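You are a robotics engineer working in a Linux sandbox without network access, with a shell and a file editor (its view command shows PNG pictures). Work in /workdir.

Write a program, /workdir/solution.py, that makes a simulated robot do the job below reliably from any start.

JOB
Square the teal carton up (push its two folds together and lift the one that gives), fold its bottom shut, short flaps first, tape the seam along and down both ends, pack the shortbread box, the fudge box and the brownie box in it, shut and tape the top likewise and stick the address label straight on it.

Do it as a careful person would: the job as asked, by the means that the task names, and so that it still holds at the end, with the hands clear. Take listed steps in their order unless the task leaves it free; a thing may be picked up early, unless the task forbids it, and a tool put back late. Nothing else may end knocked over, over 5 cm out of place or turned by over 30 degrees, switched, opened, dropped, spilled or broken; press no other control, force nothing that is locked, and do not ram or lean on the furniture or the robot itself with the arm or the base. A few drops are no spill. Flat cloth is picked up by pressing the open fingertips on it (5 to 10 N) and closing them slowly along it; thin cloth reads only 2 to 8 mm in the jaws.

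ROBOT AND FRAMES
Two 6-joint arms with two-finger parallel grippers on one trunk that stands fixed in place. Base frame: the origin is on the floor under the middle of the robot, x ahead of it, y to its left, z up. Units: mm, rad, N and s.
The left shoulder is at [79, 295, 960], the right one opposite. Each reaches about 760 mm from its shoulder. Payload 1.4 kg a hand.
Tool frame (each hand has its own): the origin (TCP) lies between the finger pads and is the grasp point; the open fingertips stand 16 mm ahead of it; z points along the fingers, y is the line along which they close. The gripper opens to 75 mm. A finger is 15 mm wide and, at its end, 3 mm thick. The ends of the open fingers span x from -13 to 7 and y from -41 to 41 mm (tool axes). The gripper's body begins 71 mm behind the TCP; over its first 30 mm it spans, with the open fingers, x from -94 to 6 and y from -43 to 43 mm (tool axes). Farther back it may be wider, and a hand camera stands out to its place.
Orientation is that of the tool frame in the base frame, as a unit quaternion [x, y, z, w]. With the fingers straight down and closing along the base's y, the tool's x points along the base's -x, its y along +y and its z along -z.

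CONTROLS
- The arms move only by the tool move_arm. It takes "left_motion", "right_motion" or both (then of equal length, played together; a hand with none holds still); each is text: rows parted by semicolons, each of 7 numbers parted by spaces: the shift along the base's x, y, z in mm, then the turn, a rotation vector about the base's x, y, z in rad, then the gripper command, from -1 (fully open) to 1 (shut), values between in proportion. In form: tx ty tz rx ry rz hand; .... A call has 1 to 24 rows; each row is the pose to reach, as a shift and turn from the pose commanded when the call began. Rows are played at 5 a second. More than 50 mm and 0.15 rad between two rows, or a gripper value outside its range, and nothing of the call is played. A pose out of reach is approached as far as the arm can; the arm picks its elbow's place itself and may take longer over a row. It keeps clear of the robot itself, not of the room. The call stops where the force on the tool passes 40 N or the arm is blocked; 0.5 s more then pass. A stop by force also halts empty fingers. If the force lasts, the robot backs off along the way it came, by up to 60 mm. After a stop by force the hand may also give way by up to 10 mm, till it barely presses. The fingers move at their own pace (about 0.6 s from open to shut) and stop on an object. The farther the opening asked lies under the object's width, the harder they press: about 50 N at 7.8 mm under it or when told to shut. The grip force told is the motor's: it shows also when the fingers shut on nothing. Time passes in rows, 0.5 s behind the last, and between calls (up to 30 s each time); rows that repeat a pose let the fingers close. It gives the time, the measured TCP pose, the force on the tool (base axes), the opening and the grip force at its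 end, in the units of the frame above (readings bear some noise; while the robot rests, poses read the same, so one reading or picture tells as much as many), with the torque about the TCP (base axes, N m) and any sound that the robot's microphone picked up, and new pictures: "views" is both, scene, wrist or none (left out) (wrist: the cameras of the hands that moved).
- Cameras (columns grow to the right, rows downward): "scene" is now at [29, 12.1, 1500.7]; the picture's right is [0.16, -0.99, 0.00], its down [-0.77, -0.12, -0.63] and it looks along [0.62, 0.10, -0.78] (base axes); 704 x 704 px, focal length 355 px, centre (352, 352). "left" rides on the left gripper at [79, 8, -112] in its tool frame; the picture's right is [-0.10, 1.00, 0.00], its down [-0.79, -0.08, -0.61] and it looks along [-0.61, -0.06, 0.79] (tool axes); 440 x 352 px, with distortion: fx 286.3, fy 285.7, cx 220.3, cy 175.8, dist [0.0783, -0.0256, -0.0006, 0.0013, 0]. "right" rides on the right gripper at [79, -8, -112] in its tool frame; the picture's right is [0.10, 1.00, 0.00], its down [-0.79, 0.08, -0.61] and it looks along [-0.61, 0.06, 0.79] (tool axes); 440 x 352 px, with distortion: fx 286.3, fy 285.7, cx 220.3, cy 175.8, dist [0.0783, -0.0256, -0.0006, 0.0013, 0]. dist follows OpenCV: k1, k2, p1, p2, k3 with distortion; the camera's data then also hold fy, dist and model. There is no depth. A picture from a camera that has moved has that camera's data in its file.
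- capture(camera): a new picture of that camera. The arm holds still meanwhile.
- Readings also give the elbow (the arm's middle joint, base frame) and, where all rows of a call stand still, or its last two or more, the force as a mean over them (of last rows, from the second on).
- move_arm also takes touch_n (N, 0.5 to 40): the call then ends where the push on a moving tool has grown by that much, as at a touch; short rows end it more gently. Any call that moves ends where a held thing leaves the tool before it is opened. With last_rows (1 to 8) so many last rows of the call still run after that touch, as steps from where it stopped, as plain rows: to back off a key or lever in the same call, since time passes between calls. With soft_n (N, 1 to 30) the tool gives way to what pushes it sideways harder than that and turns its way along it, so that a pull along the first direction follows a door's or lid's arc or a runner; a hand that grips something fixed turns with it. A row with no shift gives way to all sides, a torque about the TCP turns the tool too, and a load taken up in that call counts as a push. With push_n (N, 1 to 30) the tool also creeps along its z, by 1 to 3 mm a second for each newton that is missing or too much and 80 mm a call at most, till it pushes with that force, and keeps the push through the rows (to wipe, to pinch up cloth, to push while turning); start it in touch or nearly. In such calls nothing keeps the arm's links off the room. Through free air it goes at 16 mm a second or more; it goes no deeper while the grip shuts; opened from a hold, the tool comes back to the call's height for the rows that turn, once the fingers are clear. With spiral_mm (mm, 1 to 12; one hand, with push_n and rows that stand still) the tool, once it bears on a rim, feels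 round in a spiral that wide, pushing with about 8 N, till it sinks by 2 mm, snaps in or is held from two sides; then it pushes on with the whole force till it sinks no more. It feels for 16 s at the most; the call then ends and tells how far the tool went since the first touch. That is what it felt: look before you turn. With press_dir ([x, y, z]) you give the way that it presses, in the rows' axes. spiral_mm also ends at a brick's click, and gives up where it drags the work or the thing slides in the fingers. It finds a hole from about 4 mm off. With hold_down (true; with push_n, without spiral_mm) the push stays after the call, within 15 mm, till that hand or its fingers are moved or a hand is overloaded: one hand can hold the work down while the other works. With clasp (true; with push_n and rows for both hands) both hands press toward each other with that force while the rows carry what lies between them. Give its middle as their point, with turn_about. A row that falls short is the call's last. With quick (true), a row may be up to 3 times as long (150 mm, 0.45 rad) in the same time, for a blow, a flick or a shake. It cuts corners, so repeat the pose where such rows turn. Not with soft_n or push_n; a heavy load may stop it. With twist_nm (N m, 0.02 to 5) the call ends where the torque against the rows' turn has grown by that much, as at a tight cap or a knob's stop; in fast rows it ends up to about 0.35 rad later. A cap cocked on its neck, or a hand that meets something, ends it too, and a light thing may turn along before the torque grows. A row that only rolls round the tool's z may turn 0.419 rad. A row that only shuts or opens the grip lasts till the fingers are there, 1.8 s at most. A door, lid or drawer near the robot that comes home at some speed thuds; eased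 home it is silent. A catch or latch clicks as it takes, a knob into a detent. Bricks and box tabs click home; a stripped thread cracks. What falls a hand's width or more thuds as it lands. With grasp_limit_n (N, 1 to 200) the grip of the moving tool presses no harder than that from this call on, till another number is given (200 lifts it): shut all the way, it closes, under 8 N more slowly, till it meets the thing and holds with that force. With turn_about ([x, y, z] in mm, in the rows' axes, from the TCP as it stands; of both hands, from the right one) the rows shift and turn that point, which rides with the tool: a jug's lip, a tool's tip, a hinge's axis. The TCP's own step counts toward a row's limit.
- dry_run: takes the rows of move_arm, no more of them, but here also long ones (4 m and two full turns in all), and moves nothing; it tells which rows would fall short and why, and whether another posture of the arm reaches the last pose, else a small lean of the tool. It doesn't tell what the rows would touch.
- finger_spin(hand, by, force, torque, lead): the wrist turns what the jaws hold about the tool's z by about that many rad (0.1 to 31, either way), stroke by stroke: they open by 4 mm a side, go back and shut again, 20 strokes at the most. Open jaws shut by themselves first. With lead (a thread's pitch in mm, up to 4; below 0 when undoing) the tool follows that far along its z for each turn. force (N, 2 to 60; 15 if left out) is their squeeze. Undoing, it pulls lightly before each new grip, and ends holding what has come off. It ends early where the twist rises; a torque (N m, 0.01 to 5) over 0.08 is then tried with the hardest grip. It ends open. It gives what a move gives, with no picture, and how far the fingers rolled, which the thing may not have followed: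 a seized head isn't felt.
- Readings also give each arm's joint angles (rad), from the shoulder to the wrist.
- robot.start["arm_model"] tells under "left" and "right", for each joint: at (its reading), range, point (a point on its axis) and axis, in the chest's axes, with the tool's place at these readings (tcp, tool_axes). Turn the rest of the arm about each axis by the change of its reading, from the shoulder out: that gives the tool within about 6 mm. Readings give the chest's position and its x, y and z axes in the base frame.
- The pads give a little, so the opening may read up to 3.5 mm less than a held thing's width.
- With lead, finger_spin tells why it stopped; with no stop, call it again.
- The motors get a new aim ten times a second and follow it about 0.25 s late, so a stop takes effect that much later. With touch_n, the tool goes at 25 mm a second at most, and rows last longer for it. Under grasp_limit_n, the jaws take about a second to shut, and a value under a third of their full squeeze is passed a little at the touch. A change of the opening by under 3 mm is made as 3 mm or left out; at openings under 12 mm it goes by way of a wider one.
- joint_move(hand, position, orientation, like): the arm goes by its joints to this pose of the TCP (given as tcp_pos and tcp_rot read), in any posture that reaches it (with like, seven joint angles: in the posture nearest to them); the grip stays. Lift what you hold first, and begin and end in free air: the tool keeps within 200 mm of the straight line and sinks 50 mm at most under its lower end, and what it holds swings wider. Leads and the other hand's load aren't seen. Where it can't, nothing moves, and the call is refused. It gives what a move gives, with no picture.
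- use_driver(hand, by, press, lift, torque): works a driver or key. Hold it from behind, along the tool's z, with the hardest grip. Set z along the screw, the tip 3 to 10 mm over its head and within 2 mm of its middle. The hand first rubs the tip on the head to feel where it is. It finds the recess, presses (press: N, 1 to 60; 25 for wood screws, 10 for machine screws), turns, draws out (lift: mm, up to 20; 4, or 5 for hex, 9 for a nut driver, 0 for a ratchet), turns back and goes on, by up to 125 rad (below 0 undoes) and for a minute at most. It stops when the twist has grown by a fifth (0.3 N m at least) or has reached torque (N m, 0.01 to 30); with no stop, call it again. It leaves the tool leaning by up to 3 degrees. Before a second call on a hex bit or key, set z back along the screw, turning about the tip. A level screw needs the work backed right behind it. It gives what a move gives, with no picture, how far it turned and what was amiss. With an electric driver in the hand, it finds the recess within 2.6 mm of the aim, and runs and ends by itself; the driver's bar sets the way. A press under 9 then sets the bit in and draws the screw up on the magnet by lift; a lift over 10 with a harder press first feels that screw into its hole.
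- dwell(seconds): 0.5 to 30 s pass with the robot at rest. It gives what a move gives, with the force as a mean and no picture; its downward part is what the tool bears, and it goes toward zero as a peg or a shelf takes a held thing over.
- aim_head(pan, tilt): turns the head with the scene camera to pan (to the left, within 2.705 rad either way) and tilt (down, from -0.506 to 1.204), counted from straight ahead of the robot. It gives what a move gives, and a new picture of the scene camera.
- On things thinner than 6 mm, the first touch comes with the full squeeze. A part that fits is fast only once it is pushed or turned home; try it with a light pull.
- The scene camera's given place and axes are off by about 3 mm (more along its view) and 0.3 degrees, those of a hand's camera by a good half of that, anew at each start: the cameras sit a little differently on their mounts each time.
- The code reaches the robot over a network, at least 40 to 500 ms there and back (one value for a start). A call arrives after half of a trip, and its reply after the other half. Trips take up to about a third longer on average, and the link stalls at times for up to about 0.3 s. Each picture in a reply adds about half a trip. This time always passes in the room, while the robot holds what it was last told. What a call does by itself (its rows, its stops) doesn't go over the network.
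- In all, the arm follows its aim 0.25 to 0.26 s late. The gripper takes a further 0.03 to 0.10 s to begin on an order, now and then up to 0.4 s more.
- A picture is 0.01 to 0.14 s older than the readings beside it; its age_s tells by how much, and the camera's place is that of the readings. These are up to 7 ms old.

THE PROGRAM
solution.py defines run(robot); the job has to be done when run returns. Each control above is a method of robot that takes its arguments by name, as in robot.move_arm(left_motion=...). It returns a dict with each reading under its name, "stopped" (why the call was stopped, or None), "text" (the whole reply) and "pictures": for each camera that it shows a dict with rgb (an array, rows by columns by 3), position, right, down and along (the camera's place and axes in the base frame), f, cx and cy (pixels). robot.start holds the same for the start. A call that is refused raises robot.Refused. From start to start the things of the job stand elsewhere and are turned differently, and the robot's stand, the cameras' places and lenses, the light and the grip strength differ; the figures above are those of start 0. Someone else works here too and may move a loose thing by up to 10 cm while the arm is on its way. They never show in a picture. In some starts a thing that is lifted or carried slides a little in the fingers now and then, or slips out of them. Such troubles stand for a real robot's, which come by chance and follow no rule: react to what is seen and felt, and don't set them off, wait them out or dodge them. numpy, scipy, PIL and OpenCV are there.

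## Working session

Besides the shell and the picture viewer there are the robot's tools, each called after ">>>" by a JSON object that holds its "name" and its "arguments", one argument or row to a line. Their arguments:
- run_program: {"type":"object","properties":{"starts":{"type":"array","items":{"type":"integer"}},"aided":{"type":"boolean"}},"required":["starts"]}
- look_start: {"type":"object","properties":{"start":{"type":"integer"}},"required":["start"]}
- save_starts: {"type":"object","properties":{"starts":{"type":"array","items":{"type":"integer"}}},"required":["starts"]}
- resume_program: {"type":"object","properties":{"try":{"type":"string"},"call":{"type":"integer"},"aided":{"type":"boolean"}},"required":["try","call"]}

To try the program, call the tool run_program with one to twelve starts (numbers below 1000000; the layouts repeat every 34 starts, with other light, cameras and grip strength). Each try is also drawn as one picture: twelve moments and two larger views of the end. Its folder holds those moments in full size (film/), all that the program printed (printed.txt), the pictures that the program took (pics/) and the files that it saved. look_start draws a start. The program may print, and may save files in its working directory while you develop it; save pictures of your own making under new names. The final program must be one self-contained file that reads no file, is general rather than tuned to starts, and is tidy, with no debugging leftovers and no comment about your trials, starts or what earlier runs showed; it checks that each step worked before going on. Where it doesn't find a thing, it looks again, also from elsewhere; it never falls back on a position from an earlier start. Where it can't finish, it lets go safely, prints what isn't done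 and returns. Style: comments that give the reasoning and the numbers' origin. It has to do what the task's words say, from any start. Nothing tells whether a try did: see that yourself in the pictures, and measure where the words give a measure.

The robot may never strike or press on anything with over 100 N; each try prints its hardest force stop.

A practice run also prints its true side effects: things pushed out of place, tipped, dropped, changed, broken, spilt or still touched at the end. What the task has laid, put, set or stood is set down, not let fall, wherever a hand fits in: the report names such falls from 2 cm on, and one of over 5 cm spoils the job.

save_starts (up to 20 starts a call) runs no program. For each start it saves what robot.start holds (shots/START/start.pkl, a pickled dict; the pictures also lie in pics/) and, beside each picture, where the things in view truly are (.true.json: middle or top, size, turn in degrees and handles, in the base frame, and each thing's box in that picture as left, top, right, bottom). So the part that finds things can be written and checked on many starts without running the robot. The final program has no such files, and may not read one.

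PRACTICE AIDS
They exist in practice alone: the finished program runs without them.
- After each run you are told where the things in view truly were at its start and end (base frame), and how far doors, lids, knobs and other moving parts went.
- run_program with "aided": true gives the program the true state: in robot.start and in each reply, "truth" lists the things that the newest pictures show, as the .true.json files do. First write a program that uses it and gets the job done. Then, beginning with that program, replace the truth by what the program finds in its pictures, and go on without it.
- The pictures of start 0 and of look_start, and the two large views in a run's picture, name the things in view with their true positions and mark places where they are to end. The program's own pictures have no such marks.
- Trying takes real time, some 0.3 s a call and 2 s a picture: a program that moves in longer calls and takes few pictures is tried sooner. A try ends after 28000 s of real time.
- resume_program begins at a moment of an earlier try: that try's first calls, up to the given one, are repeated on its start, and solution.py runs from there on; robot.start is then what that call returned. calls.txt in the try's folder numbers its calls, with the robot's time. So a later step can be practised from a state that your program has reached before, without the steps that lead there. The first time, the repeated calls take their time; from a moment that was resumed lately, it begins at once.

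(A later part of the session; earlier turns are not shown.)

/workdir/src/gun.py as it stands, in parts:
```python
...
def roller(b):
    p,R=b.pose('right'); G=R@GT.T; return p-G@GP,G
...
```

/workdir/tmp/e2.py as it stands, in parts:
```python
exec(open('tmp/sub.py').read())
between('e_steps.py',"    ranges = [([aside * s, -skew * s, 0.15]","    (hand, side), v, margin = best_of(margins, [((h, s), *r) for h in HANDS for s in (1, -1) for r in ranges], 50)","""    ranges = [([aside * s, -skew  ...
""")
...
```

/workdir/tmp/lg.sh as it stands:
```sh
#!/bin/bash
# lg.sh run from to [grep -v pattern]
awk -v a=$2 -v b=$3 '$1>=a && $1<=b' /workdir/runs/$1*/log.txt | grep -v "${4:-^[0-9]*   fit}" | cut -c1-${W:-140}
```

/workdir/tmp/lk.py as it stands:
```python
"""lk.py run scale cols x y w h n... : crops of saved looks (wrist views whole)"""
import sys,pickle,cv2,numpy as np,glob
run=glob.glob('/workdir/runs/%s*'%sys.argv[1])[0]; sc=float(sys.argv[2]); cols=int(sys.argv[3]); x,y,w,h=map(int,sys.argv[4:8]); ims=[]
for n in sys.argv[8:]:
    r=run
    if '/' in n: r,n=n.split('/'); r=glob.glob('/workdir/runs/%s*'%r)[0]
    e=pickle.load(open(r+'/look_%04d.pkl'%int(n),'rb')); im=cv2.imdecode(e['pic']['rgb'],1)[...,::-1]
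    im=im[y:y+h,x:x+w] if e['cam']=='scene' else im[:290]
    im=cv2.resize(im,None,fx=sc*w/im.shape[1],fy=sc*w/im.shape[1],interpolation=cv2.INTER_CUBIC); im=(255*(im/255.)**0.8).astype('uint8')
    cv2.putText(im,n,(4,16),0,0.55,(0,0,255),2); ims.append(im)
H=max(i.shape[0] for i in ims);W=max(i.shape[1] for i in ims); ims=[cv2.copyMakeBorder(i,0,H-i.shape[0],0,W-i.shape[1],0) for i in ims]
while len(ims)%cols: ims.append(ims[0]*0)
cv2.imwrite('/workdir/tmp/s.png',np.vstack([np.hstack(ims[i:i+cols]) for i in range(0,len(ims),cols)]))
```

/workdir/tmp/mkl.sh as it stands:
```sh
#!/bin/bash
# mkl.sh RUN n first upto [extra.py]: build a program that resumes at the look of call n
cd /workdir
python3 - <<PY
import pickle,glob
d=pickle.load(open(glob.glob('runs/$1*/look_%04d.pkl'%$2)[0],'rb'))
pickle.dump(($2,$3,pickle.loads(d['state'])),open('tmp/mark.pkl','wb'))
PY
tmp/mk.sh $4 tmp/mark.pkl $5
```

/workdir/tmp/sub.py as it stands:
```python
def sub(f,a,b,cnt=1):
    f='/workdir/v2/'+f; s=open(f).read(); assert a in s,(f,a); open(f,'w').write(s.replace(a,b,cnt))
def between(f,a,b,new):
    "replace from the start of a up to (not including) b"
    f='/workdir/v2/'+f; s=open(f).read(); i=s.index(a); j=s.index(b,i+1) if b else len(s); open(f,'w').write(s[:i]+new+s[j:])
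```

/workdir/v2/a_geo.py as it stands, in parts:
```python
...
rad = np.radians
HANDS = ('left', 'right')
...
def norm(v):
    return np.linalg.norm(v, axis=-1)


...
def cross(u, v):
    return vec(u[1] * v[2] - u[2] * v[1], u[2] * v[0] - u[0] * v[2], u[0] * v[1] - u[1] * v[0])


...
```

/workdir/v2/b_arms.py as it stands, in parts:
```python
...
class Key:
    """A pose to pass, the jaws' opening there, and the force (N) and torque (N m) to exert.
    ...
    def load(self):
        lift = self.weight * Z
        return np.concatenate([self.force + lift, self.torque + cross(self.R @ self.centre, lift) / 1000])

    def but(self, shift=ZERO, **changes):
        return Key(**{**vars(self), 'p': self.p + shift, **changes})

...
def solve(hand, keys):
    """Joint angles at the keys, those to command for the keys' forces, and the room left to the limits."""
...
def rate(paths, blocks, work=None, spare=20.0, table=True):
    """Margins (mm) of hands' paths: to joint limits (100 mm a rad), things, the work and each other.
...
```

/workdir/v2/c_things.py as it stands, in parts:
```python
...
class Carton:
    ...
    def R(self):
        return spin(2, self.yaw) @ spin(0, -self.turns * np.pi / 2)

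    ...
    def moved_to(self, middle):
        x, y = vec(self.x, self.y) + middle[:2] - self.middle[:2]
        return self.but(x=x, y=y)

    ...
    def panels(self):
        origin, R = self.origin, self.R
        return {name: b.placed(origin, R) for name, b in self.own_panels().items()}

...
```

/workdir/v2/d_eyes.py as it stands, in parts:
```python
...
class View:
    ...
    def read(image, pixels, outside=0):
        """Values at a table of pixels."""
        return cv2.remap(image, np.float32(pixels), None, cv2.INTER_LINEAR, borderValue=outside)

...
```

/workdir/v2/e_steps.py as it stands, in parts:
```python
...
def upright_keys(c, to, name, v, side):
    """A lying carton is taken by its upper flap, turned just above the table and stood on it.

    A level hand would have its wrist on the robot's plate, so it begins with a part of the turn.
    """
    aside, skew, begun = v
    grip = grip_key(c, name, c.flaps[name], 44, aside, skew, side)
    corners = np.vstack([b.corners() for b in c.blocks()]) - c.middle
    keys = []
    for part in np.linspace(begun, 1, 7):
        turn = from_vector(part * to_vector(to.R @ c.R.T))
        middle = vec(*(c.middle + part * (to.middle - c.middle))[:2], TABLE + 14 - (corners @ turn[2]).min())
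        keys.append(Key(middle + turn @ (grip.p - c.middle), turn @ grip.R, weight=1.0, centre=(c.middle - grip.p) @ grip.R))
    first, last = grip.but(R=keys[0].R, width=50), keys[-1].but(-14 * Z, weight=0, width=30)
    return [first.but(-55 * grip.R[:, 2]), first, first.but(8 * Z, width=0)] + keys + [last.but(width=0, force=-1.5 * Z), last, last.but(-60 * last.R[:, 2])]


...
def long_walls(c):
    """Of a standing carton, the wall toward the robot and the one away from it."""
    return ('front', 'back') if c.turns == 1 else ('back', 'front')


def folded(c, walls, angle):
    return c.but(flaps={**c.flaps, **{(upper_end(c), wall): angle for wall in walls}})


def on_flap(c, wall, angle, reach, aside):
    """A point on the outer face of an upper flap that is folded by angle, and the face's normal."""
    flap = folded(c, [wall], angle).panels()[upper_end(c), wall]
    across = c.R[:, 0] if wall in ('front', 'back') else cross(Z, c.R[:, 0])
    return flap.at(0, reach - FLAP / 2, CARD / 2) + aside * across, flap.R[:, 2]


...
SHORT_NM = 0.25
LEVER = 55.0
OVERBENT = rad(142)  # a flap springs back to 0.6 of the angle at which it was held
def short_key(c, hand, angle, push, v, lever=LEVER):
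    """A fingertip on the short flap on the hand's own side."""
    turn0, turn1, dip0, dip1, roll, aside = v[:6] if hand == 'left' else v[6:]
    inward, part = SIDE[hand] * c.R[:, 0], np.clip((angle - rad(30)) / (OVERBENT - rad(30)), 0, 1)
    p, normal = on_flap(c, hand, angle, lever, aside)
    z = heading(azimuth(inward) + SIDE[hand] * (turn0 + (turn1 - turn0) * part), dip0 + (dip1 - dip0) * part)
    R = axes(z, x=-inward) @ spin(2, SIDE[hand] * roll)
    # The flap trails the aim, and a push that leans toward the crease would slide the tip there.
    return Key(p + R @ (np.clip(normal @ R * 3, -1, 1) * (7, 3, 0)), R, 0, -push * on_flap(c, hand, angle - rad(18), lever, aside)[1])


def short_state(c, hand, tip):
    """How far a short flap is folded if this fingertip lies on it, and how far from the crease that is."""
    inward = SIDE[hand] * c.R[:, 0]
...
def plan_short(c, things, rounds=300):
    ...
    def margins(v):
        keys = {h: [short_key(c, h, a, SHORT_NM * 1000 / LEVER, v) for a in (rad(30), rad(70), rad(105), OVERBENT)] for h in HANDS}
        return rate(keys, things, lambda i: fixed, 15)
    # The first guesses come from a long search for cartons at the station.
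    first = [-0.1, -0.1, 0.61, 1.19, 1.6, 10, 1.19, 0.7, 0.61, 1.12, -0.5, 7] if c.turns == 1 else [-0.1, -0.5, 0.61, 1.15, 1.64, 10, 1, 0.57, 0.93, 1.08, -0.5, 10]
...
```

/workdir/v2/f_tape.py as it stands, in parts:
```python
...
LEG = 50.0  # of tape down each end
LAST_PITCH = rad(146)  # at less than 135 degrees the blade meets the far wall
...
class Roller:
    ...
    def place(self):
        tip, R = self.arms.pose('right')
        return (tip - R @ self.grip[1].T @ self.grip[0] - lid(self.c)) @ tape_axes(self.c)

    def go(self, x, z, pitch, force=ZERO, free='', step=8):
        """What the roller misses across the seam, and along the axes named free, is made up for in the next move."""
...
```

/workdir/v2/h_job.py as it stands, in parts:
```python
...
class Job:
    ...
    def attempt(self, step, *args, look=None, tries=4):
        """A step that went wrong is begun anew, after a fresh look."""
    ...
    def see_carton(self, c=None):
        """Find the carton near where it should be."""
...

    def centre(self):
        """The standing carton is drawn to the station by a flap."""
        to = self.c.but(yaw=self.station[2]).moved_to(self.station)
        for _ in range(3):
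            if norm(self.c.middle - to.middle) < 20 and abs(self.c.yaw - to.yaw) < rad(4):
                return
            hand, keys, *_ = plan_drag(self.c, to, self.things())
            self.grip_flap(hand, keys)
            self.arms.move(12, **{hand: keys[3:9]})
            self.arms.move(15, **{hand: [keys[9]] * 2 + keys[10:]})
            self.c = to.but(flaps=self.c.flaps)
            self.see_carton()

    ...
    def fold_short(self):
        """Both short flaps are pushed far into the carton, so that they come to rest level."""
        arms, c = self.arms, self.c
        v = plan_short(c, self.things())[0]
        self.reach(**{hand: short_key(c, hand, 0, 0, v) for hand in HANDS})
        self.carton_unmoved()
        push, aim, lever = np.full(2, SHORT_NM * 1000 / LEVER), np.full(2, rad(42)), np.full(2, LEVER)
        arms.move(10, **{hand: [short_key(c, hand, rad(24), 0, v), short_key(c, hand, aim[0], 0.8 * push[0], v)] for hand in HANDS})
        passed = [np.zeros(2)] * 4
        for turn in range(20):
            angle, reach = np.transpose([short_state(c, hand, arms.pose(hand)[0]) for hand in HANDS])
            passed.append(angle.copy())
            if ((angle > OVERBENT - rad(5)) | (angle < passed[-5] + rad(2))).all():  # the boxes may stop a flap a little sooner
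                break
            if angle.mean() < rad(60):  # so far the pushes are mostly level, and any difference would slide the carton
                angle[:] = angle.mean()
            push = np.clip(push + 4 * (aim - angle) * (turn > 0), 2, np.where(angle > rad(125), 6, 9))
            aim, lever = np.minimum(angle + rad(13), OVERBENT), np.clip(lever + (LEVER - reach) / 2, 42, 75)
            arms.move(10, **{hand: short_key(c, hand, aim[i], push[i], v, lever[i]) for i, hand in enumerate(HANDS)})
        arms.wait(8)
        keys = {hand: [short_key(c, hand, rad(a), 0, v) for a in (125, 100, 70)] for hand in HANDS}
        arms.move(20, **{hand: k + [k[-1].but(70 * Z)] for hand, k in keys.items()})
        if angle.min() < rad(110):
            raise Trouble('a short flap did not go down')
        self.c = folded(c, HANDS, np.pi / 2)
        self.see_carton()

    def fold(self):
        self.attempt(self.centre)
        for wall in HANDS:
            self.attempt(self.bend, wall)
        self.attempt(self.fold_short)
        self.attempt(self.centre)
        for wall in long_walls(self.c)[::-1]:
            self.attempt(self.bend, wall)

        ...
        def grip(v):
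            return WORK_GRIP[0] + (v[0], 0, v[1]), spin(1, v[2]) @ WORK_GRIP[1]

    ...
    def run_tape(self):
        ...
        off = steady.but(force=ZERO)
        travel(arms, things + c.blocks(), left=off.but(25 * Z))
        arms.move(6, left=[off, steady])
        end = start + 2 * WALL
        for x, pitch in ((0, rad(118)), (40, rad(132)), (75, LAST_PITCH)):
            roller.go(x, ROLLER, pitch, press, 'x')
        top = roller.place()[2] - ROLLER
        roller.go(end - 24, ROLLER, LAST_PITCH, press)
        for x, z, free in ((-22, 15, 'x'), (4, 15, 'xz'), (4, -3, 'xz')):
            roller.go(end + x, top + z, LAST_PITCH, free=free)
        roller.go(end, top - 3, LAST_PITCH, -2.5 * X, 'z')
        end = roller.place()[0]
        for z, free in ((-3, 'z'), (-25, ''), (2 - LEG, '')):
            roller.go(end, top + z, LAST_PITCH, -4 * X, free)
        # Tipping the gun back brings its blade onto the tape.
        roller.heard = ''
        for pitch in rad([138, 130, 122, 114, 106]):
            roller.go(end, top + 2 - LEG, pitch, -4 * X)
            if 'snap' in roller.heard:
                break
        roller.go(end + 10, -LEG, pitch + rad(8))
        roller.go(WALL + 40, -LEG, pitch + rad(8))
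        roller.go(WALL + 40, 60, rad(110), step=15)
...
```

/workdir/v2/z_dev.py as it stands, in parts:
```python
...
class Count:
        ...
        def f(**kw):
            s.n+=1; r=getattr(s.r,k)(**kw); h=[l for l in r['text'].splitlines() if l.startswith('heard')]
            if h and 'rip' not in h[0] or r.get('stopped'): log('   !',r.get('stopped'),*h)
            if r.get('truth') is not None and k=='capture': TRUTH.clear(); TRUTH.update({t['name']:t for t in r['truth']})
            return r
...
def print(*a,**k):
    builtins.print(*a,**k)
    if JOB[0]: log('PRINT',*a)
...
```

```bash
cd /workdir; for r in 084_start11 084_start8; do n=$(ls runs/$r/look_* | tail -1 | sed 's/.*look_0//;s/.pkl//'); python3 tmp/lk.py $r 3 1 230 220 220 170 $n; cp tmp/s.png tmp/s_$r.png; done; python3 -c "
import cv2,numpy as np
cv2.imwrite('tmp/s.png',np.hstack([cv2.imread('tmp/s_084_start11.png'),cv2.imread('tmp/s_084_start8.png')]))"; W=130 tmp/lg.sh 084_start11 373 580 '^[0-9]*   fit\|      [lr] \|roll\|hold'
```

```text
373   carton 30 0.63 462,-126 y-48 t3 s85 f1,6,8,6 true 460,-119 y-49 t3 s85 f1,6,8,6
373 ===== 7 fold the top 1004.0
373 CENTRE
373 BEND left
373    plan_bend ('right', '59,105,154,28,114,32')
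375   carton 12 0.51 462,-126 y-49 t3 s85 f1,6,8,6 true 464,-123 y-49 t3 s90 f-2,0,0,-1
376 PRINT trying again: the flap is not in the jaws
376 LET_GO
379   carton 30 0.64 464,-117 y-52 t3 s85 f2,7,8,5 true 463,-112 y-52 t3 s85 f2,7,8,5
379 BEND left
379    plan_bend ('right', '61,104,154,29,112,31')
381   carton 12 0.56 462,-118 y-55 t3 s85 f3,6,9,5 true 467,-116 y-52 t3 s90 f-2,-2,0,-1
382 PRINT trying again: the flap is not in the jaws
382 LET_GO
385   carton 30 0.66 468,-105 y-58 t3 s85 f2,8,10,3 true 469,-102 y-58 t3 s85 f2,8,10,3
385 BEND left
385    plan_bend ('right', '63,102,153,27,111,33')
387   carton 12 0.51 465,-109 y-61 t3 s85 f3,7,9,3 true 473,-106 y-57 t3 s90 f-2,-2,0,-1
397   carton 30 0.64 483,-99 y-53 t3 s85 f2,28,13,6 true 482,-92 y-54 t3 s85 f2,28,13,6
397 BEND right
397    plan_bend ('right', '46,81,159,26,112,29')
399   carton 12 0.58 483,-99 y-54 t3 s85 f2,28,13,7 true 486,-96 y-53 t3 s90 f-1,26,0,-1
409   carton 30 0.65 483,-106 y-49 t3 s85 f1,28,7,29 true 482,-100 y-49 t3 s85 f1,28,7,29
409 FOLD_SHORT
409    plan_short 31,98,83,12,74,31,56,86,22,92,31
412   carton 12 0.94 477,-99 y-49 t3 s85 f2,28,1,23 true 485,-104 y-49 t3 s90 f-1,26,0,23
428   carton 30 0.66 482,-106 y-49 t3 s85 f1,90,1,90 true 482,-100 y-49 t3 s85 f1,90,1,90
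428 CENTRE
431   carton 12 0.74 485,-109 y-49 t3 s85 f0,90,1,90 true 486,-104 y-49 t3 s90 f-1,81,0,90
437   carton 30 0.59 474,-117 y-49 t3 s85 f1,90,-2,90 true 474,-111 y-49 t3 s85 f1,90,-2,90
437   carton 140 0.59 474,-117 y-49 t3 s85 f1,90,-2,90 true 474,-111 y-49 t3 s85 f1,90,-2,90
437 BEND front
437    plan_bend ('left', '13,6,93,26,60,68')
439   carton 12 0.61 473,-115 y-49 t3 s85 f1,90,-3,90 true 478,-115 y-49 t3 s90 f-1,81,-1,82
450   carton 30 0.64 471,-114 y-49 t3 s85 f43,90,-2,90 true 472,-110 y-49 t3 s85 f43,90,-2,90
450 BEND back
450    plan_bend ('left', '15,35,91,12,62,68')
453   carton 12 0.90 467,-109 y-48 t3 s85 f42,90,-3,90 true 477,-115 y-49 t3 s90 f44,86,-1,87
461 PRINT trying again: a flap could not be bent
461 LET_GO
464   carton 30 0.63 470,-115 y-52 t3 s85 f43,90,32,90 true 472,-111 y-52 t3 s85 f43,90,32,90
464 BEND back
464    plan_bend ('left', '16,57,91,13,70,68')
466   carton 12 0.79 468,-112 y-52 t3 s85 f42,90,28,90 true 477,-117 y-52 t3 s90 f44,86,29,87
473 PRINT trying again: a flap could not be bent
473 LET_GO
476   carton 30 0.65 472,-114 y-53 t3 s85 f43,90,29,90 true 475,-111 y-53 t3 s85 f43,90,29,90
476 BEND back
476    plan_bend ('left', '17,61,91,14,71,68')
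478   carton 12 0.84 470,-111 y-53 t3 s85 f42,90,28,90 true 480,-116 y-54 t3 s90 f44,86,29,87
485 PRINT trying again: a flap could not be bent
485 LET_GO
488   carton 30 0.63 475,-110 y-54 t3 s85 f42,90,30,90 true 479,-108 y-54 t3 s85 f42,90,30,90
488 BEND back
488    plan_bend ('left', '18,67,91,14,72,68')
490   carton 12 0.76 474,-109 y-54 t3 s85 f41,90,28,90 true 484,-114 y-55 t3 s90 f44,86,30,87
500   carton 30 0.66 476,-106 y-54 t3 s85 f41,90,44,90 true 480,-104 y-54 t3 s85 f41,90,44,90
500 ===== 8 tape the top 1377.5
500 TAKE_GUN
502 again right tape gun 375,-418,49 true 376,-427,769,49
508 grip (array([-0.99,  1.59, -0.02]), array([0.88]))
508 SHUT_LONG
512   carton 20 0.79 476,-104 y-54 t3 s85 f90,90,90,90 true 485,-109 y-55 t3 s90 f90,90,90,90
512   seam tip -13,9,-4 34.4 33.5
512 RUN_TAPE
525    plan_steady 53,50,104,23,43,43,25,133,110,116,27,31
542    ! None heard: snap
545 PUT_GUN
551   carton 30 0.60 478,-107 y-54 t3 s85 f90,90,90,90 true 480,-104 y-54 t3 s85 f90,90,90,90
551   carton 140 0.60 478,-107 y-54 t3 s85 f90,90,90,90 true 480,-104 y-54 t3 s85 f90,90,90,90
551 ===== 9 put the tape gun back 1485.4
551 PIVOT_GUN
551    plan_pivot 70,73,83,125,40
553 again right tape gun 380,-417,49 true 380,-426,769,49
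553    plan_pivot 70,73,83,125,40
558 ===== 10 stick the label on 1501.7
558 TAKE_LABEL
562 locate label 497,219,9 true 509,215,815,9
562    plan_label (1, '38,14,73,125,47,93,121,22,125,29')
569 SMOOTH_LABEL
576   carton 30 0.60 480,-110 y-54 t3 s85 f90,90,90,90 true 481,-105 y-54 t3 s85 f90,90,90,90
576   carton 140 0.60 480,-110 y-54 t3 s85 f90,90,90,90 true 481,-105 y-54 t3 s85 f90,90,90,90
576 PRINT 1:88 2:116 3:156 4:221 5:281 6:316 7:373 8:500 9:551 10:558 11:576
```

View /workdir/tmp/s.png

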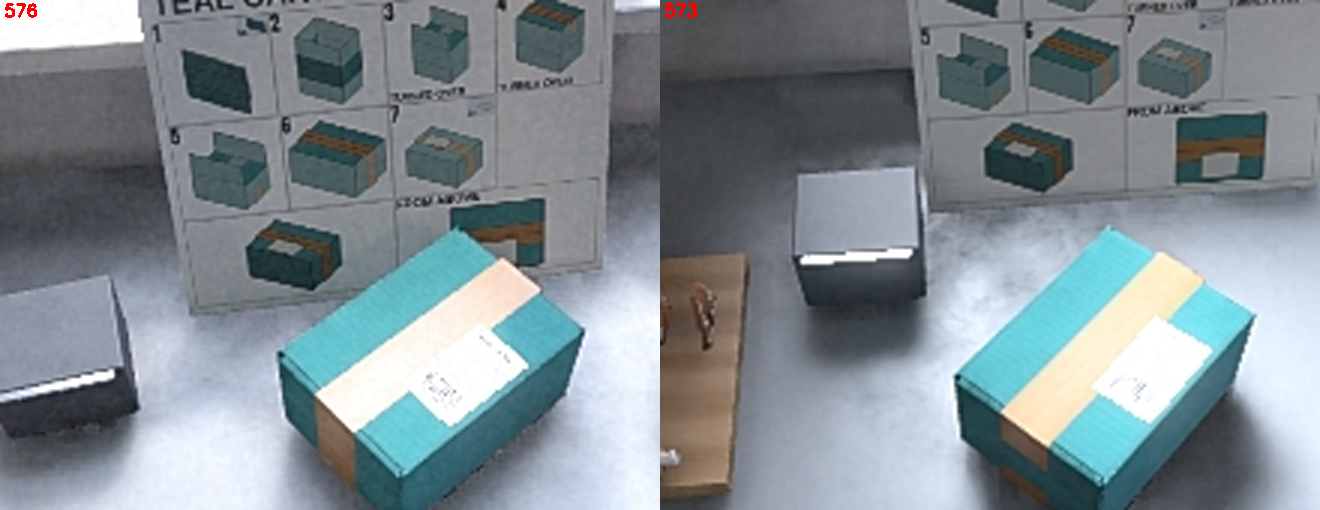

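```bash
cd /workdir; W=130 tmp/lg.sh 084_start8 494 548 '^[0-9]*   fit\|      [lr] \|hold' | sed 's/   roll//' | tr '\n' '|'; echo; echo; W=130 tmp/lg.sh 084_start11 512 545 '^[0-9]*   fit\|      [lr] \|hold' | sed 's/   roll//' | tr '\n' '|'; echo;  W=120 tmp/lg.sh 084_start8 110 210 '^[0-9]*   fit\|      [lr]\|hold' | grep -B6 -A6 "trying"
```

```text
494   carton 30 0.71 486,-129 y-46 t3 s85 f41,90,41,90 true 480,-114 y-47 t3 s85 f41,90,41,90|494 ===== 8 tape the top 1441.7|494 TAKE_GUN|496 again right tape gun 499,-506,42 true 502,-501,769,43|502 grip (array([-5.15, -1.06, -0.06]), array([0.67]))|502 SHUT_LONG|506   carton 20 0.79 481,-122 y-46 t3 s85 f90,90,90,90 true 483,-117 y-46 t3 s90 f90,90,90,90|506   seam tip -16,10,-6 33.9 33.5|506 RUN_TAPE|507 -135,-50,85 -133,5,-54|508 -126,-50,85 -128,1,-51|509 -120,-50,85 -123,1,-48  rip|510 -123,-25,85 -123,2,-30  rip|511 -123,-2,85 -124,1,-6|512 -124,-2,85 -127,1,-5|513 -123,18,85 -122,-2,17|514 -107,18,86 -107,-2,18|515 -107,12,86 -109,0,10  rip|516 -107,12,86 -108,1,10|517 -75,12,95 -79,3,10  rip|518 -45,12,105 -45,0,11  rip, rip|519    plan_steady 57,62,107,34,47,26,18,133,110,117,53,42|522 0,12,118 0,3,12  rip, rip|523 40,12,132 37,2,12  rip, rip|524 75,12,146 73,0,12  rip|525 93,12,146 92,0,12  rip|526 95,15,146 96,-3,17|527 121,15,146 123,0,15|528 121,-2,146 122,0,1|529 117,-2,146 112,3,1  rip|530 111,-2,146 101,-1,10  rip|531 111,-24,146 101,-16,9|532 111,-47,146 105,-16,7|533 111,-47,138 104,-15,7|534 111,-47,130 109,8,-28  rip, snap|535 121,-50,138 124,21,-58|536 160,-50,138 160,10,-59|537 160,60,110 162,1,51|538 -200,70,80 -196,1,64|540 PUT_GUN|546   carton 30 0.70 488,-130 y-45 t3 s85 f90,90,90,90 true 382,-231 y-45 t3 s85 f90,90,90,90|546 ===== 9 put the tape gun back 1567.8|546 PIVOT_GUN|546    plan_pivot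 44,109,79,125,32|548 again right tape gun 504,-501,42 true 502,-500,769,43|548    plan_pivot 44,109,79,125,32|

512   carton 20 0.79 476,-104 y-54 t3 s85 f90,90,90,90 true 485,-109 y-55 t3 s90 f90,90,90,90|512   seam tip -13,9,-4 34.4 33.5|512 RUN_TAPE|513 -135,-50,85 -135,-2,-50|514 -126,-50,85 -125,0,-49|515 -120,-50,85 -121,0,-49  rip|516 -121,-25,85 -123,0,-27|517 -121,-2,85 -110,0,5  rip|518 -122,-2,85 -115,0,5|519 -121,18,85 -116,-1,21|520 -105,18,86 -108,0,21|521 -105,12,86 -103,8,5|522 -105,12,86 -104,5,3|523 -75,12,95 -81,0,5  rip|524 -45,12,105 -47,0,6  rip|525    plan_steady 53,50,104,23,43,43,25,133,110,116,27,31|528 0,12,118 0,-1,6  rip, rip|529 40,12,132 38,-2,8  rip|530 75,12,146 77,-2,10  rip|531 95,12,146 98,-1,8  rip|532 97,12,146 102,-1,8|533 123,12,146 125,-2,12|534 123,-5,146 123,0,-4|535 119,-5,146 108,7,-5|536 107,-5,146 106,-2,-2  rip|537 107,-27,146 107,-3,-25  rip|538 107,-50,146 107,-1,-47  rip|539 107,-50,138 107,0,-53  snap, rip, snap, rip|540 117,-50,146 120,-1,-54|541 160,-50,146 162,-1,-52|542    ! None heard: snap|542 160,60,110 161,-1,58  snap|543 -200,70,80 -204,-1,69|545 PUT_GUN|
121   carton 12 0.95 522,-239 y-90 t0 s2 f0,0,0,0 true 525,-230 y-90 t0 s2 f0,0,0,0
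127   carton 30 0.99 489,-212 y-90 t0 s2 f0,0,0,0 true 492,-205 y-90 t0 s2 f0,0,0,0
127 RELAY shortbread box
127    plan_relay (78, 'left', -1, [-0.52, -0.1, 0.0, 0.0], '404,103,759')
130 again left shortbread box 405,84,-74 true 404,90,759,107,0
133    ! stopped in row 4 (left hand): the held thing left the tool; the commanded pose is now the measured one
133 PRINT trying again: stopped in row 4 (left hand): the held thing left the tool; the commanded pose is now the measur
133 LET_GO
140 locate shortbread box 404,85,-73 true 403,90,759,108,0
140 RELAY shortbread box
140    plan_relay (78, 'left', -1, [-0.52, -0.1, 0.0, 0.0], '404,103,759')
142 again left shortbread box 405,85,-73 true 403,90,759,108,0
149 again left shortbread box 400,103,-60 true 399,107,759,121,0
```

```bash
cd /workdir; W=120 tmp/lg.sh 084_start24 174 271 '^[0-9]*   fit\|hold\|carton 12' | sed 's/  */ /g' | tr '\n' '|' | cut -c1-3300; echo; echo; W=130 tmp/lg.sh 084_start24 455 516 '^[0-9]*   fit\|      [lr] \|hold'
```

```text
174 carton 30 0.93 485,-123 y-50 t1 s86 f-29,-3,3,5 true 489,-113 y-49 t1 s86 f-29,-3,3,5|174 ===== 3 fold the bottom 461.6|174 CENTRE|174 BEND left|174 plan_bend ('right', '52,106,228,34,113,33')|186 carton 30 0.94 489,-126 y-50 t1 s84 f-28,22,3,6 true 492,-115 y-49 t1 s84 f-28,22,3,6|186 BEND right|186 plan_bend ('right', '41,104,229,34,111,31')|198 carton 30 0.89 487,-124 y-49 t1 s83 f-29,20,3,29 true 490,-114 y-49 t1 s83 f-29,20,3,29|198 FOLD_SHORT|198 plan_short 36,99,160,16,81,36,109,161,24,96,30|202 l 46,49 2,-3,-1|202 r 44,52 -2,3,-1|203 l 65,49 2,-3,-3|203 r 59,52 -2,3,-3|204 l 85,56 1,-2,-4|204 r 63,53 -1,2,-4|205 l 87,57 0,0,-4|205 r 65,53 -2,2,-4|206 l 88,57 0,0,-4|206 r 69,53 -2,2,-5|207 l 89,57 0,-1,-5|207 r 71,52 -2,2,-6|208 l 89,57 0,-1,-6|208 r 73,53 -2,2,-7|209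 l 89,56 0,-1,-7|209 r 75,53 -2,3,-7|210 l 89,56 0,-1,-8|210 r 76,53 -2,3,-8|211 l 91,55 0,-1,-9|211 r 77,52 -2,2,-8|212 l 91,56 0,-1,-9|212 r 79,53 -2,2,-9|213 l 91,56 0,-1,-9|213 r 79,52 -1,2,-9|214 l 91,55 0,-1,-9|214 r 79,53 -1,2,-9|215 l 92,55 0,0,-9|215 r 79,53 -1,2,-9|216 l 92,56 0,0,-9|216 r 80,53 -1,2,-9|218 PRINT trying again: a short flap did not go down|218 LET_GO|223 carton 30 0.74 483,-115 y-50 t1 s83 f-29,21,2,29 true 486,-105 y-49 t1 s83 f-29,21,2,29|223 FOLD_SHORT|223 plan_short 42,99,160,17,82,37,109,160,23,96,28|227 l 49,59 2,-3,-1|227 r 61,62 -2,3,-1|228 l 79,51 2,-2,-3|228 r 79,66 -2,2,-3|229 l 104,51 1,-1,-4|229 r 97,62 -1,1,-4|230 l 122,56 0,0,-3|230 r 108,53 0,0,-3|231 l 136,58 -1,1,-2|231 r 116,53 0,-1,-3|232 l 138,57 -1,1,-2|232 r 125,53 1,-1,-4|233 l 139,57 -1,1,-2|233 r 135,52 1,-2,-4|234 l 141,56 -1,1,-2|234 r 140,52 1,-2,-4|239 carton 30 0.77 478,-110 y-50 t1 s83 f-29,90,1,90 true 481,-100 y-49 t1 s83 f-29,90,1,90|239 CENTRE|246 carton 30 0.77 466,-123 y-48 t1 s83 f-28,90,0,90 true 469,-113 y-48 t1 s83 f-28,90,0,90|246 BEND back|246 plan_bend ('left', '28,59,163,19,54,68')|258 carton 30 0.91 468,-125 y-47 t1 s83 f-28,90,44,90 true 472,-115 y-47 t1 s83 f-28,90,44,90|258 BEND front|258 plan_bend ('left', '44,27,167,28,59,68')|271 carton 30 0.90 466,-118 y-44 t1 s83 f39,90,40,90 true 469,-107 y-44 t1 s83 f39,90,40,90|271 ===== 4 tape the bottom 714.6|271 TAKE_GUN|271 PIVOT_GUN|271 plan_pivot 44,104,83,125,40|


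457 again right brownie box 393,125,-19 true 390,133,758,162,0
467   carton 30 0.56 477,-129 y-41 t3 s83 f1,-4,0,15 true 374,-231 y-41 t3 s83 f1,-4,0,15
467   carton 140 0.60 476,-129 y-41 t3 s83 f1,-4,1,14 true 375,-231 y-41 t3 s83 f1,-4,1,14
467 ===== 7 fold the top 1226.5
467 CENTRE
469   carton 12 0.68 476,-130 y-42 t3 s83 f1,-5,1,14 true 471,-113 y-44 t3 s90 f-1,0,1,-2
474   carton 30 0.61 470,-125 y-45 t3 s83 f1,-5,1,14 true 360,-220 y-45 t3 s83 f1,-5,1,14
476   carton 12 0.68 469,-125 y-46 t3 s83 f1,-5,1,14 true 464,-107 y-47 t3 s90 f-1,0,1,-1
481   carton 30 0.59 471,-122 y-45 t3 s83 f1,-5,1,14 true 362,-217 y-45 t3 s83 f1,-5,1,14
481   carton 140 0.59 471,-123 y-45 t3 s83 f1,-5,1,14 true 361,-217 y-45 t3 s83 f1,-5,1,14
483   carton 12 0.68 471,-123 y-47 t3 s83 f1,-5,1,14 true 466,-106 y-48 t3 s90 f-1,0,1,-1
488   carton 30 0.59 472,-120 y-44 t3 s83 f1,-5,1,14 true 363,-217 y-44 t3 s83 f1,-5,1,14
488   carton 140 0.57 471,-120 y-45 t3 s83 f1,-5,1,14 true 363,-216 y-45 t3 s83 f1,-5,1,14
488 BEND left
488    plan_bend ('right', '42,104,156,32,114,30')
490   carton 12 0.64 472,-121 y-44 t3 s83 f1,-5,1,14 true 466,-103 y-47 t3 s90 f-1,0,0,14
500   carton 30 0.67 488,-107 y-35 t3 s83 f1,27,1,13 true 402,-223 y-35 t3 s83 f1,27,1,13
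500 BEND right
500    plan_bend ('right', '46,100,155,32,110,34')
502   carton 12 0.68 488,-107 y-35 t3 s83 f1,27,2,16 true 484,-94 y-37 t3 s90 f-1,25,0,-1
512   carton 30 0.79 476,-122 y-26 t3 s83 f-3,27,1,31 true 472,-106 y-27 t3 s83 f-3,27,1,31
512 FOLD_SHORT
512    plan_short 81,82,83,11,78,16,104,86,23,89,23
512 PRINT trying again: a pose is out of the right arm's reach
512 LET_GO
513   carton 30 0.77 476,-122 y-26 t3 s83 f-3,27,1,32 true 472,-106 y-27 t3 s83 f-3,27,1,32
513 FOLD_SHORT
513    plan_short 81,82,83,11,78,16,104,86,23,89,23
513 PRINT trying again: a pose is out of the right arm's reach
513 LET_GO
514   carton 30 0.77 477,-122 y-26 t3 s83 f-3,27,1,32 true 472,-106 y-27 t3 s83 f-3,27,1,32
514 FOLD_SHORT
514    plan_short 81,83,83,10,79,16,104,86,23,89,22
514 PRINT trying again: a pose is out of the right arm's reach
514 LET_GO
515   carton 30 0.77 477,-122 y-26 t3 s83 f-3,27,1,32 true 472,-106 y-27 t3 s83 f-3,27,1,32
515 FOLD_SHORT
515    plan_short 81,83,83,10,79,16,104,86,23,89,22
515 PRINT TROUBLE Trouble("a pose is out of the right arm's reach") [('fold', 2185), ('fold_short', 2158), ('reach', 1762), ('trav
515 PRINT 1:79 2:131 3:174 4:271 5:331 6:366 7:467
```

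```bash
cd /workdir; W=120 tmp/lg.sh 084_start13 345 404 '^[0-9]*   fit\|roll'; python3 tmp/lk.py 084_start13 1.2 4 130 200 320 230 $(python3 -c "
import glob,pickle
print(*[int(f[-8:-4]) for f in sorted(glob.glob('runs/084_start13/look_*.pkl')) if int(f[-8:-4])>=352 and pickle.load(open(f,'rb'))['cam']=='scene'][:12])")
```

```text
346 PUT_GUN
352   carton 30 0.75 467,-132 y-47 t1 s83 f90,90,90,90 true 465,-129 y-47 t1 s83 f90,90,90,90
352 ===== 5 turn the carton over 871.1
352 LAY_DOWN
352    plan_lay_down 37,31,123,29,87,26,57,91,16,85,138,27
355   carton 12 0.77 465,-130 y-48 t1 s83 f90,90,90,90 true 469,-133 y-48 t1 s90 f90,90,90,90
364   carton 90 0.42 421,-131 y-66 t1 s83 f90,90,90,90 true 394,-141 y-66 t1 s83 f90,90,90,90
364   carton 90 0.66 467,-124 y-64 t2 s83 f90,90,90,90 true 471,-127 y-64 t2 s83 f90,90,90,90
370   carton 30 0.66 467,-124 y-64 t2 s83 f90,90,90,90 true 471,-127 y-64 t2 s83 f90,90,90,90
370 tumbled 467,-124 y-64 t2 s83 f90,90,90,90
370 STAND_UPRIGHT
370    plan_upright ('left', '33,26,125,26,125,59,55,139,113,24', array([ 0.  , -1.1 ,  0.21]))
373   carton 12 0.63 467,-124 y-64 t2 s83 f90,90,90,90 true 467,-119 y-64 t2 s89 f90,90,90,90
374   hold flap 2.9
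376   hold flap 2.6
381   carton 90 0.31 443,-32 y-74 t2 s83 f90,90,90,90 true 429,-32 y-74 t2 s83 f90,90,90,90
381   carton 90 0.31 401,-43 y-73 t3 s83 f-2,1,0,-1 true 357,-53 y-73 t3 s83 f-2,1,0,-1
387   carton 30 0.33 400,-44 y-73 t3 s83 f-3,1,0,-1 true 357,-54 y-73 t3 s83 f-3,1,0,-1
387   carton 140 0.45 552,-3 y-78 t3 s83 f-13,1,0,-7 true 500,0 y-79 t3 s83 f-13,1,0,-7
387 tumbled 552,-3 y-78 t3 s83 f-13,1,0,-7
387 ===== 6 pack the boxes 981.1
387 CENTRE
389   carton 12 0.09 545,-14 y-82 t3 s83 f-15,1,0,-7 true 477,85 y-78 t3 s89 f-1,-1,1,2
389 PRINT trying again: the carton has moved
389 LET_GO
392   carton 30 0.19 552,10 y-77 t3 s83 f-19,1,0,-9 true 338,37 y-77 t3 s83 f-19,1,0,-9
392   carton 140 0.50 527,104 y-83 t3 s83 f-19,-2,0,-17 true 484,82 y-82 t3 s83 f-19,-2,0,-17
392 CENTRE
394   carton 12 0.12 521,93 y-86 t3 s83 f-20,-2,0,-17 true 470,146 y-88 t3 s89 f-1,-1,1,2
394 PRINT trying again: the carton has moved
394 LET_GO
397   carton 30 0.53 509,149 y-71 t3 s83 f-20,-2,0,-8 true 477,152 y-82 t3 s83 f-20,-1,0,-8
397   carton 140 0.45 510,167 y-59 t3 s83 f-21,-2,0,-16 true 477,152 y-82 t3 s83 f-21,-1,0,-16
397 CENTRE
399   carton 12 0.41 507,163 y-63 t3 s83 f-25,-2,0,-15 true 475,143 y-85 t3 s89 f-1,-1,1,2
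400   hold flap 0.0
400 PRINT trying again: the flap is not in the jaws
400 LET_GO
403   carton 30 0.34 503,161 y-59 t3 s83 f-21,-2,0,-12 true 474,153 y-81 t3 s83 f-21,-1,0,-12
403   carton 140 0.48 503,153 y-65 t3 s83 f-23,-2,0,-11 true 474,153 y-81 t3 s83 f-23,-1,0,-11
403 CENTRE
403 PRINT TROUBLE Trouble("a pose is out of the left arm's reach") [('pack', 2386), ('centre', 2126), ('grip_flap', 2114
403 PRINT 1:126 2:153 3:195 4:292 5:352 6:387
```

View /workdir/tmp/s.png

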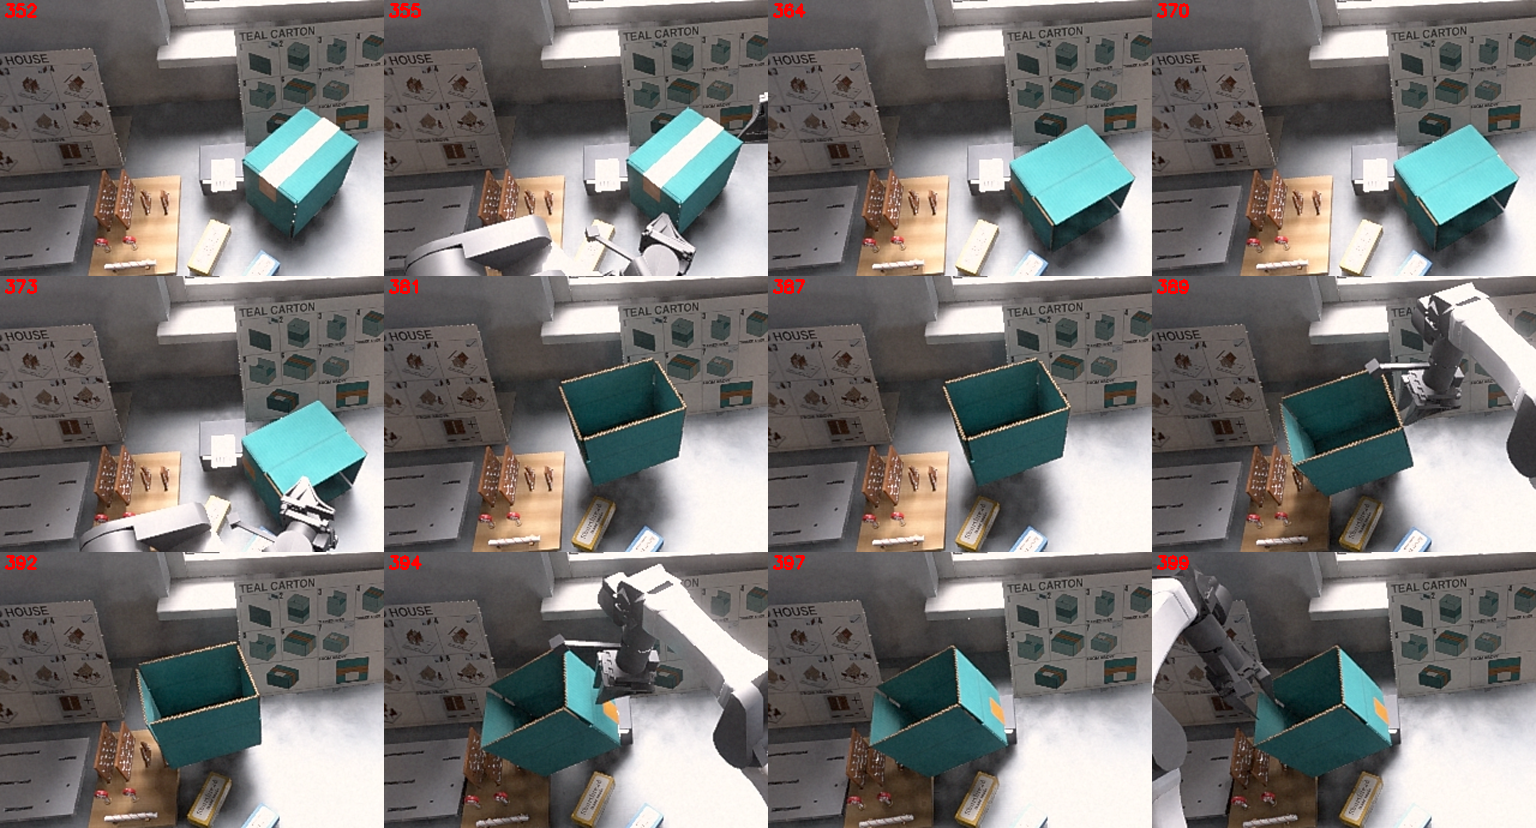

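```bash
cd /workdir; export OMP_NUM_THREADS=1; cat > tmp/p1.py <<'EOF'
exec(open('tmp/sub.py').read())
sub('e_steps.py',"""    return [first.but(-55 * grip.R[:, 2]), first, first.but(8 * Z, width=0)] + keys + [last.but(width=0, force=-1.5 * Z), last, last.but(-60 * last.R[:, 2])]
""","""    entry = first.but(45 * c.panels()[name].R[:, 1] - 15 * grip.R[:, 2])
    return [entry, first, first.but(8 * Z, width=0)] + keys + [last.but(width=0, force=-1.5 * Z), last, last.but(70 * Z)]
""")
sub('e_steps.py',"""    # The flap trails the aim, and a push that leans toward the crease would slide the tip there.
    return Key(p + R @ (np.clip(normal @ R * 3, -1, 1) * (7, 3, 0)), R, 0, -push * on_flap(c, hand, angle - rad(18), lever, aside)[1])
""","""    # The flap trails the aim, and a push that leans toward the crease would slide the tip there.
    way = -on_flap(c, hand, angle - rad(18), lever, aside)[1]
    # In a carton that has sprung out of square the flaps would land on the long walls' rims: they are steered between them.
    steer = np.clip((np.pi / 2 - c.shear) / rad(10), 0, 0.55) * np.interp(angle, rad([50, 75, 115, 135]), (0, 1, 1, 0))
    return Key(p + R @ (np.clip(normal @ R * 3, -1, 1) * (7, 3, 0)), R, 0, push * (way + steer * cross(Z, inward)))
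""")
sub('e_steps.py',"""        keys = {h: [short_key(c, h, a, SHORT_NM * 1000 / LEVER, v) for a in (rad(30), rad(70), rad(105), OVERBENT)] for h in HANDS}
        return rate(keys, things, lambda i: fixed, 15)
""","""        keys = {h: [short_key(c, h, a, SHORT_NM * 1000 / LEVER, v) for a in (rad(30), rad(70), rad(105), OVERBENT)] for h in HANDS}
        return np.r_[rate(keys, things, lambda i: fixed, 15), [10 + 100 * solve(h, [short_key(c, h, 0, 0, v)])[2][0] for h in HANDS]]
""")
sub('h_job.py',"""        self.c = folded(c, HANDS, np.pi / 2)
        self.see_carton()
""","""        self.c = folded(c, HANDS, np.pi / 2).but(shear=np.pi / 2).moved_to(c.middle)
        self.see_carton()
""")
sub('h_job.py',"""        self.attempt(self.centre)
        for wall in HANDS:
            self.attempt(self.bend, wall)
        self.attempt(self.fold_short)
        self.attempt(self.centre)
        for wall in long_walls(self.c)[::-1]:
""","""        self.attempt(self.centre)
        for wall in HANDS:
            self.attempt(self.bend, wall)
        self.attempt(lambda: (self.centre(2), self.fold_short()))
        self.attempt(self.centre)
        for wall in long_walls(self.c)[::-1]:
""")
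sub('h_job.py',"""    def centre(self):
""","""    def centre(self, slack=1):
""")
sub('h_job.py',"""            if norm(self.c.middle - to.middle) < 20 and abs(self.c.yaw - to.yaw) < rad(4):
""","""            if norm(self.c.middle - to.middle) < 18 * slack and abs(self.c.yaw - to.yaw) < rad(4) * slack:
""")
between('h_job.py',"""        for x, z, free in ((-22, 15, 'x')""","""        # Tipping the gun back""","""        for x, z, free in ((-22, 15, 'x'), (4, 15, 'xz'), (4, -10, 'xz')):
            roller.go(end + x, top + z, LAST_PITCH, free=free)
        for z in (-10, -18, -26):
            roller.go(end, top + z, LAST_PITCH, -2.5 * X, 'z')
            wall = roller.place()[0]
            roller.go(wall, top + z, LAST_PITCH, -4 * X, 'z')
            if roller.place()[2] < top - 2:
                break
            roller.go(end + 4, top + z, LAST_PITCH)  # it has climbed onto the lid
        end = wall
        for z in (-30, 2 - LEG):
            roller.go(end, top + z, LAST_PITCH, -4 * X)
""")
EOF
python3 tmp/p1.py; cat > tmp/e1.py <<'EOF'
def prelude(job):
    job.see_carton(); job.fold_short()
EOF
tmp/mkl.sh 084_start24 198 3 0 tmp/e1.py; python3 tmp/sweep.py to6 13 33 24 8 | cut -c1-200
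```

```text
13 e190 y-205 460,-160 | fR>270,10:78 rake16,0 bR>250,-530:57 pres39 | pry11 swin-5 | | | uprir23 -50,-44,17 | ok 540s/24s
33 e190 y-5 460,-125 | bR>250,-320:38 pres39 | | | stea6 | upril20 1,-63,21 | ok 475s/21s
24 e290 y-55 470,-130 | bR>450,127:16 | | | | upril22 1,-63,21 | ok 461s/22s
8 e340 y-155 485,-130 | pres39 fR>380,-493:40 rake16,6 bR>480,127:-6 | pry11 | | | upril22 2,-60,19 | ok 515s/24s
```

>>> {"name": "resume_program", "arguments": {
  "try": "084_start24",
  "call": 198,
  "aided": true
}}

```text
start 24: the program ran to its end; ended at 568 s after 18 calls; force stops 0; side effects: none; picture: runs/085_start24/film.png
truly, at the start (base frame, mm): teal carton middle [475.0, -55.0, 742.0], turned -90.0 degrees; shortbread box middle [335.0, 226.0, 759.0], turned 105.0 degrees; teal carton inside top [430.0, -55.0, 818.0], turned -90.0 degrees; fudge box middle [483.0, 241.0, 756.0], turned 157.0 degrees; brownie box middle [641.0, -105.0, 758.0], turned -86.0 degrees; address label middle [593.0, 195.0, 815.0], turned -90.0 degrees; teal carton back bottom flap middle [386.0, -205.0, 751.0], turned to 0.0 degrees (shut 90.0, open 0.0); teal carton front bottom flap middle [386.0, -55.0, 742.0], turned to 0.0 degrees (shut 90.0, open 0.0); teal carton left bottom flap middle [390.0, -25.0, 748.0], turned to 0.0 degrees (shut 90.0, open 0.0); teal carton back wall middle [475.0, -205.0, 751.0], turned to 178.0 degrees (shut 90.0, open 0.0); swirl lollipop middle [448.0, 408.0, 779.0], turned -90.0 degrees; peppermint stick middle [401.0, 408.0, 772.0], turned 0.0 degrees; teal carton left wall middle [475.0, -25.0, 748.0], turned to 2.0 degrees (shut 90.0, open 0.0); teal carton back top flap middle [564.0, -205.0, 751.0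], turned to 0.0 degrees (shut 90.0, open 0.0); green-dotted tree biscuit middle [555.0, 386.0, 783.0], turned 0.0 degrees; label feeder middle [631.0, 195.0, 777.0], turned -90.0 degrees
truly, at the end (base frame, mm): teal carton middle [546.0, -63.0, 866.0], turned 129.0 degrees; shortbread box middle [370.0, 127.0, 759.0], turned 101.0 degrees; fudge box middle [483.0, 241.0, 756.0], turned 157.0 degrees; brownie box middle [432.0, 122.0, 779.0], turned 169.0 degrees; address label middle [593.0, 195.0, 815.0], turned -90.0 degrees; peppermint stick middle [401.0, 408.0, 772.0], turned 0.0 degrees; swirl lollipop middle [448.0, 408.0, 779.0], turned -90.0 degrees
truly, parts that move: teal carton back bottom flap turns from 90 (shut) to 0 (open) degrees: 0 at the start, -51.6 to 0.5 on the way, -28 at the end; teal carton front bottom flap turns from 90 (shut) to 0 (open) degrees: 0 at the start, -2 to 0.1 on the way, -1.4 at the end; teal carton left bottom flap turns from 90 (shut) to 0 (open) degrees: 0 at the start, 0 to 151.2 on the way, 91.2 at the end; teal carton back wall turns from 90 (shut) to 0 (open) degrees: 178 at the start, 45 to 178 on the way, 92.6 at the end; teal carton left wall turns from 90 (shut) to 0 (open) degrees: 2 at the start, 2 to 135 on the way, 87.4 at the end; teal carton back top flap turns from 90 (shut) to 0 (open) degrees: 0 at the start, -1.4 to 0.5 on the way, 0.2 at the end; teal carton left top flap turns from 90 (shut) to 0 (open) degrees: 0 at the start, -0.4 to 0 on the way, -0.4 at the end; teal carton front top flap turns from 90 (shut) to 0 (open) degrees: 0 at the start, 0 to 1.9 on the way, 0.5 at the end
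```

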